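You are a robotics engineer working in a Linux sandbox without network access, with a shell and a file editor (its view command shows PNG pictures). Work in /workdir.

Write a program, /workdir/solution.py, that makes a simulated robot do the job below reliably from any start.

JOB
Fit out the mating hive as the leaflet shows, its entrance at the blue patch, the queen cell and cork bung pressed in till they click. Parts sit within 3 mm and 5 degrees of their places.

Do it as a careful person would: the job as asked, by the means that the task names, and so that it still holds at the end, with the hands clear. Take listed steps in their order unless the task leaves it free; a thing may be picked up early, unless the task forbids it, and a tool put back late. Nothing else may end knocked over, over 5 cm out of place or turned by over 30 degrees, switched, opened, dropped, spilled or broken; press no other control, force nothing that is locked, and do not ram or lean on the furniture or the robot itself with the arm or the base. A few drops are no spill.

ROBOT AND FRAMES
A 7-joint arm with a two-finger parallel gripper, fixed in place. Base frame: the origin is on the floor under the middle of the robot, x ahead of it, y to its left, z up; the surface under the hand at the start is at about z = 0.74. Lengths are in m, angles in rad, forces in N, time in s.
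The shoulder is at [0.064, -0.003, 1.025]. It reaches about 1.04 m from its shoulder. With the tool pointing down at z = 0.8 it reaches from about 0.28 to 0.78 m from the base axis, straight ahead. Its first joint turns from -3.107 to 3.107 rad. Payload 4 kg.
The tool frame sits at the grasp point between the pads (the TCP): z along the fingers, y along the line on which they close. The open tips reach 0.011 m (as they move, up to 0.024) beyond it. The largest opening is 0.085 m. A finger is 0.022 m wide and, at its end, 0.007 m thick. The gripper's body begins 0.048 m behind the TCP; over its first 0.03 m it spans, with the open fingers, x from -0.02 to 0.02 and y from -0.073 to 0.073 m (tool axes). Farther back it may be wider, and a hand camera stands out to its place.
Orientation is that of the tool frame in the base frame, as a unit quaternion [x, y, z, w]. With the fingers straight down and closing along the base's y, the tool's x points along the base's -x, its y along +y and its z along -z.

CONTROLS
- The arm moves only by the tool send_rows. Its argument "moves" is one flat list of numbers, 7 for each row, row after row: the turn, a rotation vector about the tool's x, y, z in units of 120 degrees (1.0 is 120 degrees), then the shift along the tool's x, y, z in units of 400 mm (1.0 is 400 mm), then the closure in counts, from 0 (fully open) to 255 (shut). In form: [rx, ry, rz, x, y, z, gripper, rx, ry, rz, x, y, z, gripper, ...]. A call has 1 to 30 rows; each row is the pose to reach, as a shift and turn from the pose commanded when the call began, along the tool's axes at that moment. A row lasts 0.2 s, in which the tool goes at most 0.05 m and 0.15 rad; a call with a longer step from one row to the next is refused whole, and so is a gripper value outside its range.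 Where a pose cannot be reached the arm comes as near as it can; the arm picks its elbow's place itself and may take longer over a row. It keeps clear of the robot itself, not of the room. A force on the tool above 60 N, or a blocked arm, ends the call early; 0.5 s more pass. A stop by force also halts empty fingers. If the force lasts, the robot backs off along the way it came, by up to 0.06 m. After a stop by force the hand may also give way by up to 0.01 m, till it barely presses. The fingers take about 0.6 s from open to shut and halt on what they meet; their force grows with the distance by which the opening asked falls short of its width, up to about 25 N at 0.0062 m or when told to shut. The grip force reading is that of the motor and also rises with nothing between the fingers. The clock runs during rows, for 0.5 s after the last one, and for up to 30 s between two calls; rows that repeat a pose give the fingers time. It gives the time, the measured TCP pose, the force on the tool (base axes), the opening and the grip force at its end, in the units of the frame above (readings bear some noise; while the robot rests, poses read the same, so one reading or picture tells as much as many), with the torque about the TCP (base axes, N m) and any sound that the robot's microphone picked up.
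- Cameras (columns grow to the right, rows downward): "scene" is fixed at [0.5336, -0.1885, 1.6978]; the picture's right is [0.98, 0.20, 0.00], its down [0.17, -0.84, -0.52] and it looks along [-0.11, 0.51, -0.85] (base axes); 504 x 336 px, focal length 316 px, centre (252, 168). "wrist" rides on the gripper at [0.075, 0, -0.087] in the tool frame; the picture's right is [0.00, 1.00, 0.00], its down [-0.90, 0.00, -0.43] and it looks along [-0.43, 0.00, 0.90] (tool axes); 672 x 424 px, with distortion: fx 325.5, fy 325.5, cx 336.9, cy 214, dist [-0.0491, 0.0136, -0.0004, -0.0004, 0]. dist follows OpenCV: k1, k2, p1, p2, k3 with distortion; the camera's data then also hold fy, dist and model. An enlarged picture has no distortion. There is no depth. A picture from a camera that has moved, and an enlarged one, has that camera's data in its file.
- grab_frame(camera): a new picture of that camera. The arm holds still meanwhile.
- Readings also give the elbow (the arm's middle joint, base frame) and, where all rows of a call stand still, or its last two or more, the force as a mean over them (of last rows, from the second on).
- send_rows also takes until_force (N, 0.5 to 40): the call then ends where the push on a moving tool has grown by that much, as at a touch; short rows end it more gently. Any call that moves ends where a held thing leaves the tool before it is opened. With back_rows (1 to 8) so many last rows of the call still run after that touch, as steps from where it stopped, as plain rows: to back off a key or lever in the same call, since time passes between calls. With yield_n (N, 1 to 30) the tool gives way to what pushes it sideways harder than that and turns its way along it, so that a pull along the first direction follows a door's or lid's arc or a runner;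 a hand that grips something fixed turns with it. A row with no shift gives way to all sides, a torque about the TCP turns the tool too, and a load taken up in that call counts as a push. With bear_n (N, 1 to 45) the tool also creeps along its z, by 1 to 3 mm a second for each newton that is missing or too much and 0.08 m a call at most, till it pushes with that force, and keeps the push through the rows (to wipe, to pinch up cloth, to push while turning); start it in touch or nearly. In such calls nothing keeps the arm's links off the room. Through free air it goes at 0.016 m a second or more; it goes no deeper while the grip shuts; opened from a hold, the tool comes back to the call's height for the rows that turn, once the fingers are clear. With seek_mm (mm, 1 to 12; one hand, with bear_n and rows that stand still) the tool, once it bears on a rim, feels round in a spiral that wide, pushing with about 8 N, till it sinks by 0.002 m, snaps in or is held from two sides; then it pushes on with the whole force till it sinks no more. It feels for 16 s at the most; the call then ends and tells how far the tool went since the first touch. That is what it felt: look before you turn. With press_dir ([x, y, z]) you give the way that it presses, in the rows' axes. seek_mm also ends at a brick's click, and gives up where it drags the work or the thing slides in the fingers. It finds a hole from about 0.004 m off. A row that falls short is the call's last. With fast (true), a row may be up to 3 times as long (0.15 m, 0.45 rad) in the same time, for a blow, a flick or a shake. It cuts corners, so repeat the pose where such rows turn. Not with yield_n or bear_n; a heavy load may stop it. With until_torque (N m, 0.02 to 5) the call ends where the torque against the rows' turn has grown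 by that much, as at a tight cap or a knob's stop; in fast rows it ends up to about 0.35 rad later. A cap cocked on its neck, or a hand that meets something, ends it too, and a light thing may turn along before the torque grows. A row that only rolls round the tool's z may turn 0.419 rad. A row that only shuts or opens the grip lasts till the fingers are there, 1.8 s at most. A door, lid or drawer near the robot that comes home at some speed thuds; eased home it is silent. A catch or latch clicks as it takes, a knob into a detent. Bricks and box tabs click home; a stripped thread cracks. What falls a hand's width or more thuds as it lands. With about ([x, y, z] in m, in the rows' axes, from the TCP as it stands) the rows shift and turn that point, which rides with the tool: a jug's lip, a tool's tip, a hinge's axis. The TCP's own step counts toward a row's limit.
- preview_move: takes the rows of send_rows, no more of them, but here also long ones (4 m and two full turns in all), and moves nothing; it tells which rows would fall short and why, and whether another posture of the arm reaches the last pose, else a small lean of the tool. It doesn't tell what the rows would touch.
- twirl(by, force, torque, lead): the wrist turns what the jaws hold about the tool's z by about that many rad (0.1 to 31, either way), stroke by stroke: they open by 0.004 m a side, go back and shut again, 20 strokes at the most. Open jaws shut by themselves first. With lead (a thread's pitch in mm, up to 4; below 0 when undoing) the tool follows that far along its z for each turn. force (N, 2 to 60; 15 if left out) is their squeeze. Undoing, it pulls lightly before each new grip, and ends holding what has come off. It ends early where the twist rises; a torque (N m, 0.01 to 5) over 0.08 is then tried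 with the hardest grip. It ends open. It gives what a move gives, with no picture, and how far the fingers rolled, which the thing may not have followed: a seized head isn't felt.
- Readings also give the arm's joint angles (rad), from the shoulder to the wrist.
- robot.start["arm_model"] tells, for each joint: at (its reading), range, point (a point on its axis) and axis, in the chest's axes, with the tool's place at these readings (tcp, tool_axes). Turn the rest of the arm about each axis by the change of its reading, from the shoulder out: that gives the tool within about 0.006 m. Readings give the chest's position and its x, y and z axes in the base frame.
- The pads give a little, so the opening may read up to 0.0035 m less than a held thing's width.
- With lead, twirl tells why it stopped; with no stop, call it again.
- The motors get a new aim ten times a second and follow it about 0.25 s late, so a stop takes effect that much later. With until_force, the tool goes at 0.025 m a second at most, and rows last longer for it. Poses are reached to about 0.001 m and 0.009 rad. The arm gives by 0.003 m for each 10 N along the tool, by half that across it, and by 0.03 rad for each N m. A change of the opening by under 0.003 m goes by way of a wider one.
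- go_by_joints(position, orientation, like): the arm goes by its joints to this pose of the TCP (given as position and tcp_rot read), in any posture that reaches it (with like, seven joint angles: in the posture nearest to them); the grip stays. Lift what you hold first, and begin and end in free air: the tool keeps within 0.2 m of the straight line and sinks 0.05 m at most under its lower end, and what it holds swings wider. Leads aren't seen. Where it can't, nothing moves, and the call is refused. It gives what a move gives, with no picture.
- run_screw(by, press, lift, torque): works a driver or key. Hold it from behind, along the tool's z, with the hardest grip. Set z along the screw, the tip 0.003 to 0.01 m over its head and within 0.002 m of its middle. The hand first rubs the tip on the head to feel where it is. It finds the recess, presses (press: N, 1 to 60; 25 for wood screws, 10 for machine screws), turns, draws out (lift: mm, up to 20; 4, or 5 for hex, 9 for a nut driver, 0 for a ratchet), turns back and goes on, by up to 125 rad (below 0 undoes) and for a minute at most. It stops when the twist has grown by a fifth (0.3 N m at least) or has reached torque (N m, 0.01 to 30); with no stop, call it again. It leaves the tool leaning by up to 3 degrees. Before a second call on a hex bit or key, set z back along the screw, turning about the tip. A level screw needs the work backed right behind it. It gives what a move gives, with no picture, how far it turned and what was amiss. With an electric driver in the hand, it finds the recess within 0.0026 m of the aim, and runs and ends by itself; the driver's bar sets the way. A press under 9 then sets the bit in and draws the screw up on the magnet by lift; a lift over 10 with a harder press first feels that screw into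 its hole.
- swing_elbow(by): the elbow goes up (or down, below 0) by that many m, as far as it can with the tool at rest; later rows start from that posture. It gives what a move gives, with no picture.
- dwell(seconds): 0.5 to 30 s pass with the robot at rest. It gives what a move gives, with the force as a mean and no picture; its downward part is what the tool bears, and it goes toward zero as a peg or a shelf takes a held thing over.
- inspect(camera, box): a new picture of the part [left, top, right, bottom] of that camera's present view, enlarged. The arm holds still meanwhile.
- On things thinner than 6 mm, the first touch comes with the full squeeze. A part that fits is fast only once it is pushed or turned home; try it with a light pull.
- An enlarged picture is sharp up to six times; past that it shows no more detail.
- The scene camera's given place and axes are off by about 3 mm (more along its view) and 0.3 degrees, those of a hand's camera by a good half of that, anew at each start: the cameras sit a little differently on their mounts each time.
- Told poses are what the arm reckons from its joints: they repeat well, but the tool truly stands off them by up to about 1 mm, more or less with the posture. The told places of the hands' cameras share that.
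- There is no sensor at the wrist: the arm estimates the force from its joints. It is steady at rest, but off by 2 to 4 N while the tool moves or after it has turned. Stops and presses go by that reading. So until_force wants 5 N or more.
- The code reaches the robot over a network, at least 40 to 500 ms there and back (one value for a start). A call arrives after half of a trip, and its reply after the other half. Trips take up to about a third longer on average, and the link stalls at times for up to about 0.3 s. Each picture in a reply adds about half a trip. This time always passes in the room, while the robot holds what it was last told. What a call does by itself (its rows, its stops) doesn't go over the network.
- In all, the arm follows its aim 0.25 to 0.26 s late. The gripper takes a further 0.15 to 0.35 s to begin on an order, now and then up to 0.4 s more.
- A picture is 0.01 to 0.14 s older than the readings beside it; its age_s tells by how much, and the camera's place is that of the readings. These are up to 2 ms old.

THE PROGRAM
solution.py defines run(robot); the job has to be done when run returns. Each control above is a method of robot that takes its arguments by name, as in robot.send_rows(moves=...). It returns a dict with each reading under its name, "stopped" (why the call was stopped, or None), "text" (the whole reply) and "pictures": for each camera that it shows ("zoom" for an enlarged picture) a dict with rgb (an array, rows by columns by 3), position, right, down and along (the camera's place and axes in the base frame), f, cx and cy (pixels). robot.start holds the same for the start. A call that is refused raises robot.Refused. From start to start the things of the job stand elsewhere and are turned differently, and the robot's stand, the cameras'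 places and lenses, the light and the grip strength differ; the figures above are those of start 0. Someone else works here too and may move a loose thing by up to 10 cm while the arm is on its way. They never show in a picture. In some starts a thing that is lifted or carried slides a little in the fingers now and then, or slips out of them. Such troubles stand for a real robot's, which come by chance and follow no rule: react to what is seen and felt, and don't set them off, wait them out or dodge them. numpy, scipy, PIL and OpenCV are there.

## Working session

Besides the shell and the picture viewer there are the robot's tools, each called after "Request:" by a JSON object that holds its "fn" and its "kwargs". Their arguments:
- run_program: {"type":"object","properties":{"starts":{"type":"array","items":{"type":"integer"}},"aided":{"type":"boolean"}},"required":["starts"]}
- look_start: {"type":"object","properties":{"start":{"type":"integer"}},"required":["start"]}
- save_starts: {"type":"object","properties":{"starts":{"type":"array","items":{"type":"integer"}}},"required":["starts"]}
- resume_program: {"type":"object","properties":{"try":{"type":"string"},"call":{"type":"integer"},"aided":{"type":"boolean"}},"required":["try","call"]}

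Start 0 reads:
clock: 0.0
position: [0.3011, 0.3387, 1.0699]
tcp_rot: [0.0, 1.0, 0.0, 0.0]
wrist_force: [0.0, 0.0, 0.0]
torque: [0.0, 0.0, 0.0]
opening: 0.0851
grip_force: 0.0
joint angles: [0.934, 0.255, -0.021, 1.484, 0.003, 1.403, 2.189]
elbow: [0.1269, 0.0821, 1.432]
chest position: [0.0, -0.0001, 1.0247]
chest axes: [[1.0, 0.0, 0.0], [0.0, 1.0, 0.0], [0.0, 0.0, 1.0]]
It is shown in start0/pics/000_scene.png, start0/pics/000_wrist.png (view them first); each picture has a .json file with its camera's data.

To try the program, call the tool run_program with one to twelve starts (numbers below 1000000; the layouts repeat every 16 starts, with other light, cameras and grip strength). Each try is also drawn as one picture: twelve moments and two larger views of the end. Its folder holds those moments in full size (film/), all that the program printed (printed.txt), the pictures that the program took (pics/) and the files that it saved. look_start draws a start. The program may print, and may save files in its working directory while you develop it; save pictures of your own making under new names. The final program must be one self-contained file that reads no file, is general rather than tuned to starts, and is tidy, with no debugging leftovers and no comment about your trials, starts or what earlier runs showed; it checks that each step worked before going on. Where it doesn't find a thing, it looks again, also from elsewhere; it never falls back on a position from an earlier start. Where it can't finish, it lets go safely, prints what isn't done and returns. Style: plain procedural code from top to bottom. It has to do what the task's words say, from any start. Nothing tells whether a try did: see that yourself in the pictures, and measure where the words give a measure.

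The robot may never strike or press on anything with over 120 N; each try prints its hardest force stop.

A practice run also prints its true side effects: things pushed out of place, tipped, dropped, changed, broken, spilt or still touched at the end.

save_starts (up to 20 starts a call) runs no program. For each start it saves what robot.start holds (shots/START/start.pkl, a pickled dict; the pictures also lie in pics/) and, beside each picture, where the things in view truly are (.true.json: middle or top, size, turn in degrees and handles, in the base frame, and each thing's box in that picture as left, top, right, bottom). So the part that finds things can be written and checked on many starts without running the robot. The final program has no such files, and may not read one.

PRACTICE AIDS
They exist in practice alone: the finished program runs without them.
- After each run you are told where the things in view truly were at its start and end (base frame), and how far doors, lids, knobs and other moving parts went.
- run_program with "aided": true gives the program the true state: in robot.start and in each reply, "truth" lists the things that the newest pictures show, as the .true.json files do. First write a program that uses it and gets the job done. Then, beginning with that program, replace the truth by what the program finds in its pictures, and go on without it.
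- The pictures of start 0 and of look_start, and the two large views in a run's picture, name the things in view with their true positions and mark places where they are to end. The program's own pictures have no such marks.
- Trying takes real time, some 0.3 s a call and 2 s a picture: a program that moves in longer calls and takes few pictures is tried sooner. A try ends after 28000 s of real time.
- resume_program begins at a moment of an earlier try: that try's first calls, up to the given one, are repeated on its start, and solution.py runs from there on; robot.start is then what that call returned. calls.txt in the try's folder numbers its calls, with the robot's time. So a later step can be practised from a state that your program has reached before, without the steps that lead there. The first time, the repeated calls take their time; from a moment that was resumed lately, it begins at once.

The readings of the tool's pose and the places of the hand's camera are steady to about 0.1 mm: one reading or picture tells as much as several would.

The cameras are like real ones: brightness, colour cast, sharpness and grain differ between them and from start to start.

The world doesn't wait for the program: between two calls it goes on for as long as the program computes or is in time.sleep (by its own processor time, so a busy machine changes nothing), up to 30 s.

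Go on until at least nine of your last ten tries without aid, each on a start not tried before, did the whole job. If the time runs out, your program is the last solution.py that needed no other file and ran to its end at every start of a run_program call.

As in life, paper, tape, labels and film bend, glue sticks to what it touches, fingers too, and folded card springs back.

```bash
cd /workdir; ls -laR . | head -50; cat start0/pics/*.json; nproc; free -g
```

```text
.:
total 16
drwxr-xr-x  4 agent agent 4096 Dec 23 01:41 .
drwxr-xr-x 22 root  root  4096 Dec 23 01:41 ..
drwxr-xr-x  2 agent agent 4096 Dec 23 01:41 pics
drwxr-xr-x  3 agent agent 4096 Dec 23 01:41 start0

./pics:
total 8
drwxr-xr-x 2 agent agent 4096 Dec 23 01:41 .
drwxr-xr-x 4 agent agent 4096 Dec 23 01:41 ..

./start0:
total 12
drwxr-xr-x 3 agent agent 4096 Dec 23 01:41 .
drwxr-xr-x 4 agent agent 4096 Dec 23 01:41 ..
drwxr-xr-x 2 agent agent 4096 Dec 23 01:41 pics

./start0/pics:
total 820
drwxr-xr-x 2 agent agent   4096 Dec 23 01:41 .
drwxr-xr-x 3 agent agent   4096 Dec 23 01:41 ..
-rw-r--r-- 1 agent agent    198 Jan  1  1970 000_scene.json
-rw-r--r-- 1 agent agent 316995 Jan  1  1970 000_scene.png
-rw-r--r-- 1 agent agent    274 Jan  1  1970 000_wrist.json
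-rw-r--r-- 1 agent agent 503586 Jan  1  1970 000_wrist.png
{"position": [0.5336, -0.1885, 1.6978], "right": [0.9791, 0.2033, 0.0], "down": [0.1737, -0.8369, -0.5191], "along": [-0.1055, 0.5083, -0.8547], "f": 315.8, "cx": 252.0, "cy": 168.0, "age_s": 0.106}{"position": [0.2276, 0.3396, 1.1579], "right": [0.0003, 1.0, -0.0007], "down": [0.9027, -0.0, 0.4301], "along": [0.4301, -0.0008, -0.9027], "f": 325.5, "cx": 336.9, "cy": 214.0, "fy": 325.5, "dist": [-0.0491, 0.0136, -0.0004, -0.0004, 0], "model": "radial", "age_s": 0.025}2
               total        used        free      shared  buff/cache   available
Mem:               3           0           3           0           0           3
Swap:              0           0           0
```

View /workdir/start0/pics/000_scene.png

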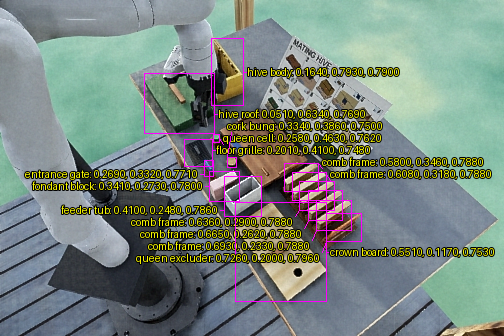

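View /workdir/start0/pics/000_wrist.png

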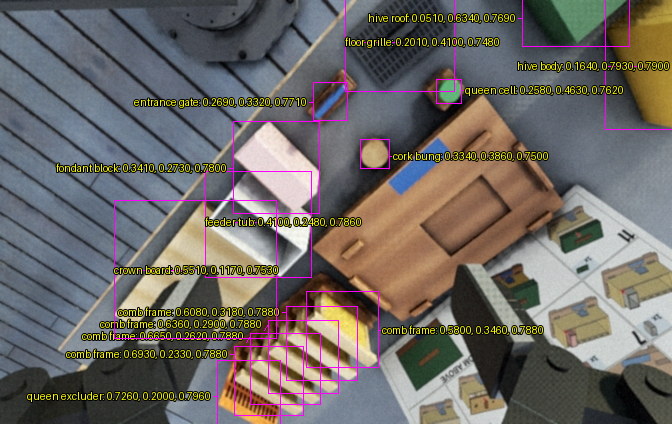

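Request:
{"fn": "save_starts", "kwargs": {"starts": [0,1,2,3,4,5,6,7,8,9,10,11,12,13,14,15]}}

```text
shots/0: start.pkl, pics/000_scene.true.json, pics/000_wrist.true.json
shots/1: start.pkl, pics/000_scene.true.json, pics/000_wrist.true.json
shots/2: start.pkl, pics/000_scene.true.json, pics/000_wrist.true.json
shots/3: start.pkl, pics/000_scene.true.json, pics/000_wrist.true.json
shots/4: start.pkl, pics/000_scene.true.json, pics/000_wrist.true.json
shots/5: start.pkl, pics/000_scene.true.json, pics/000_wrist.true.json
shots/6: start.pkl, pics/000_scene.true.json, pics/000_wrist.true.json
shots/7: start.pkl, pics/000_scene.true.json, pics/000_wrist.true.json
shots/8: start.pkl, pics/000_scene.true.json, pics/000_wrist.true.json
shots/9: start.pkl, pics/000_scene.true.json, pics/000_wrist.true.json
shots/10: start.pkl, pics/000_scene.true.json, pics/000_wrist.true.json
shots/11: start.pkl, pics/000_scene.true.json, pics/000_wrist.true.json
shots/12: start.pkl, pics/000_scene.true.json, pics/000_wrist.true.json
shots/13: start.pkl, pics/000_scene.true.json, pics/000_wrist.true.json
shots/14: start.pkl, pics/000_scene.true.json, pics/000_wrist.true.json
shots/15: start.pkl, pics/000_scene.true.json, pics/000_wrist.true.json
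```

Request:
{"fn": "look_start", "kwargs": {"start": 1}}

```text
clock: 0.0
position: [0.4579, -0.0445, 1.0182]
tcp_rot: [0.0, 1.0, 0.0, 0.0]
wrist_force: [0.0, 0.0, 0.0]
torque: [0.0, 0.0, 0.0]
opening: 0.0851
grip_force: 0.1
joint angles: [0.833, 0.651, 1.602, 1.689, -0.653, 1.494, -2.306]
elbow: [0.2439, 0.184, 1.356]
chest position: [-0.0001, 0.0, 1.0247]
chest axes: [[1.0, -0.0002, 0.0], [0.0002, 1.0, 0.0], [0.0, 0.0, 1.0]]
pictures: runs/002_start1/pics/000_scene.png, runs/002_start1/pics/000_wrist.png
```

```bash
cd /workdir; ls -R shots/0 runs; cat shots/0/pics/000_scene.true.json; echo; cat shots/0/pics/000_wrist.true.json; python3 -c "
import pickle
d=pickle.load(open('shots/0/start.pkl','rb'))
for k,v in d.items():
    if k!='pictures': print(k,v)
for k,v in d['pictures'].items(): print(k,{a:(b if a!='rgb' else b.shape) for a,b in v.items()})
"; python3 -V; pip list 2>/dev/null
```

```text
runs:
002_start1

runs/002_start1:
pics

runs/002_start1/pics:
000_scene.json
000_scene.png
000_wrist.json
000_wrist.png

shots/0:
pics
start.pkl

shots/0/pics:
000_scene.json
000_scene.png
000_scene.true.json
000_wrist.json
000_wrist.png
000_wrist.true.json
{"time_s": 0.0, "things": [{"name": "hive body", "centre": [0.164, 0.793, 0.79], "size": [0.26, 0.146, 0.1], "yaw": 131.0, "tilt": 0, "foot_top_z": [0.74, 0.84], "box": [211, 38, 243, 105]}, {"name": "floor grille", "centre": [0.201, 0.41, 0.748], "size": [0.1, 0.07, 0.017], "yaw": -50.0, "tilt": 0, "foot_top_z": [0.74, 0.757], "box": [184, 139, 212, 166]}, {"name": "feeder tub", "centre": [0.41, 0.248, 0.786], "size": [0.05, 0.106, 0.092], "yaw": -43.0, "tilt": 0, "foot_top_z": [0.74, 0.832], "box": [224, 176, 261, 216]}, {"name": "comb frame", "centre": [0.58, 0.346, 0.788], "size": [0.018, 0.122, 0.08], "yaw": -45.0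, "tilt": 0, "foot_top_z": [0.748, 0.828], "box": [284, 163, 318, 191]}, {"name": "fondant block", "centre": [0.341, 0.273, 0.78], "size": [0.036, 0.09, 0.08], "yaw": -47.0, "tilt": 0, "foot_top_z": [0.74, 0.82], "box": [209, 171, 239, 201]}, {"name": "comb frame", "centre": [0.608, 0.318, 0.788], "size": [0.018, 0.122, 0.08], "yaw": -45.0, "tilt": 0, "foot_top_z": [0.748, 0.828], "box": [292, 172, 326, 200]}, {"name": "comb frame", "centre": [0.636, 0.29, 0.788], "size": [0.018, 0.122, 0.08], "yaw": -45.0, "tilt": 0, "foot_top_z": [0.748, 0.828], "box": [299, 181, 334, 210]}, {"name": "comb frame", "centre": [0.665, 0.262, 0.788], "size": [0.018, 0.122, 0.08], "yaw": -45.0, "tilt": 0, "foot_top_z": [0.748, 0.828], "box": [308, 190, 342, 220]}, {"name": "entrance gate", "centre": [0.269, 0.332, 0.771], "size": [0.044, 0.006, 0.052], "yaw": -45.0, "tilt": 0, "foot_top_z": [0.745, 0.797], "box": [204, 160, 213, 176]}, {"name": "comb frame", "centre": [0.693, 0.233, 0.788], "size": [0.018, 0.122, 0.08], "yaw": -45.0, "tilt": 0, "foot_top_z": [0.748, 0.828], "box": [316, 200, 351, 230]}, {"name": "crown board", "centre": [0.551, 0.117, 0.753], "size": [0.27, 0.146, 0.026], "yaw": -43.0, "tilt": 0, "foot_top_z": [0.74, 0.766], "box": [235, 202, 326, 301]}, {"name": "hive roof", "centre": [0.051, 0.634, 0.769], "size": [0.286, 0.162, 0.058], "yaw": -45.0, "tilt": 0, "foot_top_z": [0.74, 0.798], "box": [144, 73, 214, 133]}, {"name": "queen excluder", "centre": [0.726, 0.2, 0.796], "size": [0.004, 0.109, 0.096], "yaw": -45.0, "tilt": 3, "foot_top_z": [0.748, 0.844], "box": [326, 213, 361, 241]}, {"name": "queen cell", "centre": [0.258, 0.463, 0.762], "size": [0.024, 0.024, 0.038], "yaw": 45.0, "tilt": 0, "foot_top_z": [0.743, 0.781], "box": [213, 134, 219, 142]}, {"name": "cork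 bung", "centre": [0.334, 0.386, 0.75], "size": [0.034, 0.034, 0.02], "yaw": 36.0, "tilt": 0, "foot_top_z": [0.74, 0.76], "box": [227, 157, 236, 167]}]}
{"time_s": 0.0, "things": [{"name": "hive body", "centre": [0.164, 0.793, 0.79], "size": [0.26, 0.146, 0.1], "yaw": 131.0, "tilt": 0, "foot_top_z": [0.74, 0.84], "box": [605, -2, 679, 129]}, {"name": "floor grille", "centre": [0.201, 0.41, 0.748], "size": [0.1, 0.07, 0.017], "yaw": -50.0, "tilt": 0, "foot_top_z": [0.74, 0.757], "box": [345, -6, 454, 91]}, {"name": "feeder tub", "centre": [0.41, 0.248, 0.786], "size": [0.05, 0.106, 0.092], "yaw": -43.0, "tilt": 0, "foot_top_z": [0.74, 0.832], "box": [205, 171, 311, 277]}, {"name": "comb frame", "centre": [0.58, 0.346, 0.788], "size": [0.018, 0.122, 0.08], "yaw": -45.0, "tilt": 0, "foot_top_z": [0.748, 0.828], "box": [306, 291, 378, 367]}, {"name": "fondant block", "centre": [0.341, 0.273, 0.78], "size": [0.036, 0.09, 0.08], "yaw": -47.0, "tilt": 0, "foot_top_z": [0.74, 0.82], "box": [233, 121, 319, 213]}, {"name": "comb frame", "centre": [0.608, 0.318, 0.788], "size": [0.018, 0.122, 0.08], "yaw": -45.0, "tilt": 0, "foot_top_z": [0.748, 0.828], "box": [286, 306, 357, 380]}, {"name": "comb frame", "centre": [0.636, 0.29, 0.788], "size": [0.018, 0.122, 0.08], "yaw": -45.0, "tilt": 0, "foot_top_z": [0.748, 0.828], "box": [268, 320, 338, 393]}, {"name": "comb frame", "centre": [0.665, 0.262, 0.788], "size": [0.018, 0.122, 0.08], "yaw": -45.0, "tilt": 0, "foot_top_z": [0.748, 0.828], "box": [250, 333, 320, 404]}, {"name": "entrance gate", "centre": [0.269, 0.332, 0.771], "size": [0.044, 0.006, 0.052], "yaw": -45.0, "tilt": 0, "foot_top_z": [0.745, 0.797], "box": [313, 82, 347, 120]}, {"name": "comb frame", "centre": [0.693, 0.233, 0.788], "size": [0.018, 0.122, 0.08], "yaw": -45.0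, "tilt": 0, "foot_top_z": [0.748, 0.828], "box": [234, 346, 303, 415]}, {"name": "crown board", "centre": [0.551, 0.117, 0.753], "size": [0.27, 0.146, 0.026], "yaw": -43.0, "tilt": 0, "foot_top_z": [0.74, 0.766], "box": [114, 200, 276, 338]}, {"name": "hive roof", "centre": [0.051, 0.634, 0.769], "size": [0.286, 0.162, 0.058], "yaw": -45.0, "tilt": 0, "foot_top_z": [0.74, 0.798], "box": [522, -4, 629, 46]}, {"name": "queen excluder", "centre": [0.726, 0.2, 0.796], "size": [0.004, 0.109, 0.096], "yaw": -45.0, "tilt": 3, "foot_top_z": [0.748, 0.844], "box": [217, 360, 280, 434]}, {"name": "queen cell", "centre": [0.258, 0.463, 0.762], "size": [0.024, 0.024, 0.038], "yaw": 45.0, "tilt": 0, "foot_top_z": [0.743, 0.781], "box": [436, 79, 461, 103]}, {"name": "cork bung", "centre": [0.334, 0.386, 0.75], "size": [0.034, 0.034, 0.02], "yaw": 36.0, "tilt": 0, "foot_top_z": [0.74, 0.76], "box": [360, 139, 389, 168]}]}stopped None
text clock: 0.0
position: [0.3011, 0.3387, 1.0699]
tcp_rot: [0.0, 1.0, 0.0, 0.0]
wrist_force: [0.0, 0.0, 0.0]
torque: [0.0, 0.0, 0.0]
opening: 0.0851
grip_force: 0.0
joint angles: [0.934, 0.255, -0.021, 1.484, 0.003, 1.403, 2.189]
elbow: [0.1269, 0.0821, 1.432]
chest position: [0.0, -0.0001, 1.0247]
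chest axes: [[1.0, 0.0, 0.0], [0.0, 1.0, 0.0], [0.0, 0.0, 1.0]]
clock 0.0
position [0.3011, 0.3387, 1.0699]
tcp_rot [0.0, 1.0, 0.0, 0.0]
wrist_force [0.0, 0.0, 0.0]
torque [0.0, 0.0, 0.0]
opening 0.0851
grip_force 0.0
joint angles [0.934, 0.255, -0.021, 1.484, 0.003, 1.403, 2.189]
elbow [0.1269, 0.0821, 1.432]
chest position [0.0, -0.0001, 1.0247]
chest axes [[1.0, 0.0, 0.0], [0.0, 1.0, 0.0], [0.0, 0.0, 1.0]]
arm_model {'at': [0.93305, 0.25464, -0.02007, 1.48423, 0.00419, 1.40272, 2.18864], 'range': [[-3.05433, 3.05433], [-2.19911, 2.19911], [-3.05433, 3.05433], [0.03491, 2.53073], [-3.05433, 3.05433], [-2.04204, 2.04204], [-3.05433, 3.05433]], 'point': [[0.06, 0.0, -0.1284], [0.0643, -0.0032, 0.0], [0.101, 0.0356, 0.2036], [0.1274, 0.0819, 0.4072], [0.2411, 0.2531, 0.3724], [0.3014, 0.3384, 0.3546], [0.3012, 0.3386, 0.1872]], 'axis': [[0.0, 0.0, 1.0], [-0.8035, 0.5954, 0.0], [-0.15, -0.2024, -0.9677], [-0.8149, 0.5796, 0.0051], [-0.5708, -0.8039, 0.1674], [-0.8153, 0.579, 0.0009], [0.0008, -0.0005, 1.0]], 'slides': [False, False, False, False, False, False, False], 'tcp': [0.3011, 0.3386, 0.0451], 'tool_axes': [[-1.0, -0.0003, 0.0008], [-0.0003, 1.0, 0.0005], [-0.0008, 0.0005, -1.0]]}
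scene {'position': array([ 0.5336, -0.1885,  1.6978]), 'right': array([0.9791, 0.2033, 0.    ]), 'down': array([ 0.1737, -0.8369, -0.5191]), 'along': array([-0.1055,  0.5083, -0.8547]), 'f': 315.8, 'cx': 252.0, 'cy': 168.0, 'age_s': 0.106, 'rgb': (336, 504, 3)}
wrist {'position': array([0.2276, 0.3396, 1.1579]), 'right': array([ 3.e-04,  1.e+00, -7.e-04]), 'down': array([ 0.9027, -0.    ,  0.4301]), 'along': array([ 4.301e-01, -8.000e-04, -9.027e-01]), 'f': 325.5, 'cx': 336.9, 'cy': 214.0, 'fy': 325.5, 'dist': array([-0.0491,  0.0136, -0.0004, -0.0004,  0.    ]), 'model': 'radial', 'age_s': 0.025, 'rgb': (424, 672, 3)}
Python 3.13.15
```

View /workdir/runs/002_start1/pics/000_scene.png

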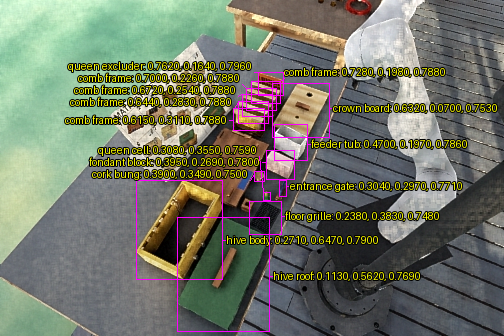

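View /workdir/runs/002_start1/pics/000_wrist.png

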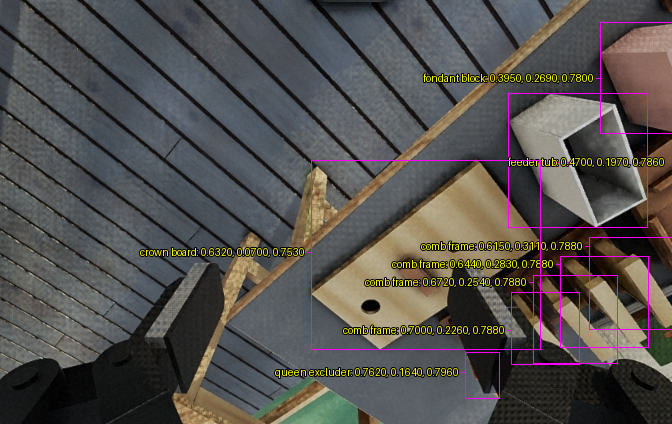

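```bash
cd /workdir; mkdir -p tmp; cat > tmp/m.py <<'E'
import pickle,json,numpy as np
from PIL import Image
W=Image.new('RGB',(504*4,336*4))
for s in range(16):
    d=pickle.load(open(f'shots/{s}/start.pkl','rb'))
    W.paste(Image.fromarray(d['pictures']['scene']['rgb']),(504*(s%4),336*(s//4)))
    t=json.load(open(f'shots/{s}/pics/000_scene.true.json'))['things']
    print(s,d['position'],d['tcp_rot'],d['chest position'],d['joint angles'],d['pictures']['scene']['position'],d['pictures']['scene']['f'],d['pictures']['wrist']['f'])
    for x in sorted(t,key=lambda x:x['name']):
        c=x['centre'];u=(c[0]-c[1])/2**.5;v=(c[0]+c[1])/2**.5
        if s<4: print('   %-15s u %.3f v %.3f'%(x['name'],u,v),x['size'],x['yaw'],x['tilt'],x['foot_top_z'])
W.save('tmp/all.png')
E
python3 tmp/m.py; python3 -c "import cv2,scipy,numpy;print(cv2.__version__,scipy.__version__,numpy.__version__)"; python3 -c "import matplotlib" ; python3 -c "import torch"; which gcc g++
```

```text
0 [0.3011, 0.3387, 1.0699] [0.0, 1.0, 0.0, 0.0] [0.0, -0.0001, 1.0247] [0.934, 0.255, -0.021, 1.484, 0.003, 1.403, 2.189] [ 0.5336 -0.1885  1.6978] 315.8 325.5
   comb frame      u 0.165 v 0.655 [0.018, 0.122, 0.08] -45.0 0 [0.748, 0.828]
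   comb frame      u 0.205 v 0.655 [0.018, 0.122, 0.08] -45.0 0 [0.748, 0.828]
   comb frame      u 0.245 v 0.655 [0.018, 0.122, 0.08] -45.0 0 [0.748, 0.828]
   comb frame      u 0.285 v 0.655 [0.018, 0.122, 0.08] -45.0 0 [0.748, 0.828]
   comb frame      u 0.325 v 0.655 [0.018, 0.122, 0.08] -45.0 0 [0.748, 0.828]
   cork bung       u -0.037 v 0.509 [0.034, 0.034, 0.02] 36.0 0 [0.74, 0.76]
   crown board     u 0.307 v 0.472 [0.27, 0.146, 0.026] -43.0 0 [0.74, 0.766]
   entrance gate   u -0.045 v 0.425 [0.044, 0.006, 0.052] -45.0 0 [0.745, 0.797]
   feeder tub      u 0.115 v 0.465 [0.05, 0.106, 0.092] -43.0 0 [0.74, 0.832]
   floor grille    u -0.148 v 0.432 [0.1, 0.07, 0.017] -50.0 0 [0.74, 0.757]
   fondant block   u 0.048 v 0.434 [0.036, 0.09, 0.08] -47.0 0 [0.74, 0.82]
   hive body       u -0.445 v 0.677 [0.26, 0.146, 0.1] 131.0 0 [0.74, 0.84]
   hive roof       u -0.412 v 0.484 [0.286, 0.162, 0.058] -45.0 0 [0.74, 0.798]
   queen cell      u -0.145 v 0.510 [0.024, 0.024, 0.038] 45.0 0 [0.743, 0.781]
   queen excluder  u 0.372 v 0.655 [0.004, 0.109, 0.096] -45.0 3 [0.748, 0.844]
1 [0.4579, -0.0445, 1.0182] [0.0, 1.0, 0.0, 0.0] [-0.0001, 0.0, 1.0247] [0.833, 0.651, 1.602, 1.689, -0.653, 1.494, -2.306] [-0.1298  0.5702  1.7297] 311.1 325.5
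   comb frame      u 0.215 v 0.655 [0.018, 0.122, 0.08] -45.0 0 [0.748, 0.828]
   comb frame      u 0.255 v 0.655 [0.018, 0.122, 0.08] -45.0 0 [0.748, 0.828]
   comb frame      u 0.296 v 0.655 [0.018, 0.122, 0.08] -45.0 0 [0.748, 0.828]
   comb frame      u 0.335 v 0.655 [0.018, 0.122, 0.08] -45.0 0 [0.748, 0.828]
   comb frame      u 0.375 v 0.655 [0.018, 0.122, 0.08] -45.0 0 [0.748, 0.828]
   cork bung       u 0.029 v 0.523 [0.034, 0.034, 0.02] 159.0 0 [0.74, 0.76]
   crown board     u 0.397 v 0.496 [0.27, 0.146, 0.026] -47.0 0 [0.74, 0.766]
   entrance gate   u 0.005 v 0.425 [0.044, 0.006, 0.052] -45.0 0 [0.745, 0.797]
   feeder tub      u 0.193 v 0.472 [0.05, 0.106, 0.092] -53.0 0 [0.74, 0.832]
   floor grille    u -0.103 v 0.439 [0.1, 0.07, 0.017] -49.0 0 [0.74, 0.757]
   fondant block   u 0.089 v 0.470 [0.036, 0.09, 0.08] -50.0 0 [0.74, 0.82]
   hive body       u -0.266 v 0.649 [0.26, 0.146, 0.1] -44.0 0 [0.74, 0.84]
   hive roof       u -0.317 v 0.477 [0.286, 0.162, 0.058] -45.0 0 [0.74, 0.798]
   queen cell      u -0.033 v 0.469 [0.024, 0.024, 0.038] 67.0 180 [0.74, 0.778]
   queen excluder  u 0.423 v 0.655 [0.004, 0.109, 0.096] -45.0 3 [0.748, 0.844]
2 [0.4562, -0.0611, 1.0765] [0.0, 1.0, -0.001, 0.001] [-0.0001, 0.0, 1.0248] [2.072, -0.759, 1.379, 1.543, 0.756, 1.721, 2.52] [0.2392 0.7003 1.6646] 360.7 325.5
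   comb frame      u 0.474 v 0.240 [0.018, 0.122, 0.08] -90.0 0 [0.748, 0.828]
   comb frame      u 0.502 v 0.212 [0.018, 0.122, 0.08] -90.0 0 [0.748, 0.828]
   comb frame      u 0.530 v 0.184 [0.018, 0.122, 0.08] -90.0 0 [0.748, 0.828]
   comb frame      u 0.559 v 0.156 [0.018, 0.122, 0.08] -90.0 0 [0.748, 0.828]
   comb frame      u 0.587 v 0.127 [0.018, 0.122, 0.08] -90.0 0 [0.748, 0.828]
   cork bung       u 0.231 v 0.286 [0.034, 0.034, 0.02] -8.0 0 [0.74, 0.76]
   crown board     u 0.465 v 0.024 [0.27, 0.146, 0.026] -88.0 0 [0.74, 0.766]
   entrance gate   u 0.163 v 0.226 [0.044, 0.006, 0.052] -90.0 0 [0.745, 0.797]
   feeder tub      u 0.288 v 0.140 [0.05, 0.106, 0.092] 91.0 0 [0.74, 0.832]
   floor grille    u 0.083 v 0.320 [0.1, 0.07, 0.017] -100.0 0 [0.74, 0.757]
   fondant block   u 0.260 v 0.211 [0.036, 0.09, 0.08] -84.0 0 [0.74, 0.82]
   hive body       u 0.150 v 0.602 [0.26, 0.146, 0.1] -87.0 0 [0.74, 0.84]
   hive roof       u -0.043 v 0.521 [0.286, 0.162, 0.058] -89.0 0 [0.74, 0.798]
   leaflet         u 0.544 v 0.559 [0.42, 0.193, 0.265] -106.0 0 [0.74, 1.005]
   queen cell      u 0.207 v 0.306 [0.024, 0.024, 0.038] -57.0 180 [0.74, 0.778]
   queen excluder  u 0.620 v 0.094 [0.004, 0.109, 0.096] -90.0 3 [0.748, 0.844]
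3 [0.208, 0.4101, 1.0018] [0.001, 1.0, 0.0, 0.0] [-0.0001, 0.0002, 1.0249] [1.199, 0.344, -0.031, 1.583, 0.01, 1.215, 1.908] [ 0.5038 -0.2245  1.7409] 287.9 325.5
   comb frame      u 0.165 v 0.655 [0.018, 0.122, 0.08] -45.0 0 [0.748, 0.828]
   comb frame      u 0.205 v 0.655 [0.018, 0.122, 0.08] -45.0 0 [0.748, 0.828]
   comb frame      u 0.245 v 0.655 [0.018, 0.122, 0.08] -45.0 0 [0.748, 0.828]
   comb frame      u 0.286 v 0.655 [0.018, 0.122, 0.08] -45.0 0 [0.748, 0.828]
   comb frame      u 0.325 v 0.655 [0.018, 0.122, 0.08] -45.0 0 [0.748, 0.828]
   cork bung       u -0.139 v 0.780 [0.034, 0.034, 0.02] 95.0 0 [0.74, 0.76]
   crown board     u 0.384 v 0.486 [0.27, 0.146, 0.026] -38.0 0 [0.74, 0.766]
   entrance gate   u -0.045 v 0.425 [0.044, 0.006, 0.052] -45.0 0 [0.745, 0.797]
   feeder tub      u 0.168 v 0.463 [0.05, 0.106, 0.092] -48.0 0 [0.74, 0.832]
   floor grille    u -0.134 v 0.454 [0.1, 0.07, 0.017] -49.0 0 [0.74, 0.757]
   fondant block   u 0.028 v 0.494 [0.036, 0.09, 0.08] -62.0 0 [0.74, 0.82]
   hive body       u -0.370 v 0.711 [0.26, 0.146, 0.1] -46.0 0 [0.74, 0.84]
   hive roof       u -0.404 v 0.503 [0.286, 0.162, 0.058] -41.0 0 [0.74, 0.798]
   queen cell      u -0.243 v 0.576 [0.024, 0.024, 0.038] -128.0 180 [0.74, 0.778]
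   queen excluder  u 0.372 v 0.655 [0.004, 0.109, 0.096] -45.0 3 [0.748, 0.844]
4 [0.4773, -0.03, 1.0876] [0.0, 1.0, 0.0, 0.0] [-0.0001, 0.0, 1.0249] [-0.855, 0.578, -1.384, 1.4, 0.567, 1.613, 2.674] [-0.1542  0.5534  1.7813] 346.9 325.5
5 [0.3992, 0.2027, 1.0948] [0.0, 1.0, 0.0, 0.001] [0.0001, -0.0, 1.025] [0.059, 0.25, -0.627, 1.464, 0.147, 1.473, 2.456] [ 0.0136 -0.7104  1.4844] 297.6 325.5
6 [0.4634, 0.2834, 1.0649] [0.0, 1.0, 0.0, 0.0] [-0.0001, -0.0, 1.0248] [0.513, 0.45, -0.164, 1.222, 0.072, 1.475, 2.473] [-0.4394  0.6713  1.5033] 387.7 325.5
7 [0.4892, -0.0664, 1.0715] [-0.003, 1.0, 0.0, 0.001] [0.0001, 0.0, 1.0247] [0.215, 0.312, 0.524, 1.436, -0.157, 1.435, -2.827] [-0.3357  0.4987  1.6586] 366.4 325.5
8 [0.4784, -0.2769, 0.9962] [0.0, 1.0, 0.001, 0.0] [0.0002, 0.0, 1.0249] [-0.278, 0.522, 0.513, 1.375, -0.257, 1.311, -2.342] [0.0403 0.6968 1.4634] 397.8 325.5
9 [0.1693, 0.4274, 1.0723] [0.0, 1.0, 0.0, 0.0] [-0.0, 0.0, 1.0246] [1.332, 0.314, 0.021, 1.396, -0.007, 1.433, 1.829] [ 0.3309 -0.6842  2.3423] 461.6 325.5
10 [0.4112, 0.0899, 1.0797] [0.001, 1.0, 0.001, 0.001] [0.0001, -0.0001, 1.0247] [-0.707, 0.36, -1.314, 1.59, 0.349, 1.461, 2.51] [-0.1133  1.0264  1.647 ] 461.6 325.5
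11 [0.4475, 0.1066, 1.1001] [0.001, 1.0, 0.0, 0.0] [-0.0001, -0.0, 1.0249] [-0.515, 0.433, -1.211, 1.417, 0.403, 1.562, 2.475] [-0.7975  0.5592  1.6444] 461.6 325.5
12 [0.4259, 0.1523, 0.9927] [0.0, 1.0, -0.001, 0.0] [-0.0001, 0.0002, 1.0248] [-0.19, 0.367, -0.791, 1.709, 0.279, 1.185, 2.468] [-0.3821  0.5698  1.6221] 370.0 325.5
13 [0.4377, -0.1401, 1.09] [0.0, 1.0, 0.0, 0.0] [0.0, -0.0, 1.0247] [-0.035, 0.22, 0.417, 1.48, -0.089, 1.459, -2.69] [-0.1253  0.5921  1.7138] 315.9 325.5
14 [0.5007, -0.2116, 1.0035] [0.0, 1.0, 0.0, 0.0] [-0.0001, -0.0, 1.0248] [-0.059, 0.501, 0.634, 1.414, -0.298, 1.323, -2.433] [ 0.4805 -0.7998  1.5509] 337.4 325.5
15 [0.4663, 0.0969, 1.0992] [0.0, 1.0, -0.001, -0.001] [0.0002, -0.0001, 1.0248] [-0.503, 0.483, -1.213, 1.368, 0.45, 1.592, 2.482] [ 0.306  -0.5625  1.4419] 360.4 325.5
4.12.0 1.16.1 2.3.5Traceback (most recent call last):
  File "<string>", line 1, in <module>
    import matplotlib
ModuleNotFoundError: No module named 'matplotlib'
Traceback (most recent call last):
  File "<string>", line 1, in <module>
    import torch
ModuleNotFoundError: No module named 'torch'
which: no gcc in (/usr/local/sbin:/usr/local/bin:/usr/sbin:/usr/bin:/sbin:/bin)
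which: no g++ in (/usr/local/sbin:/usr/local/bin:/usr/sbin:/usr/bin:/sbin:/bin)
```

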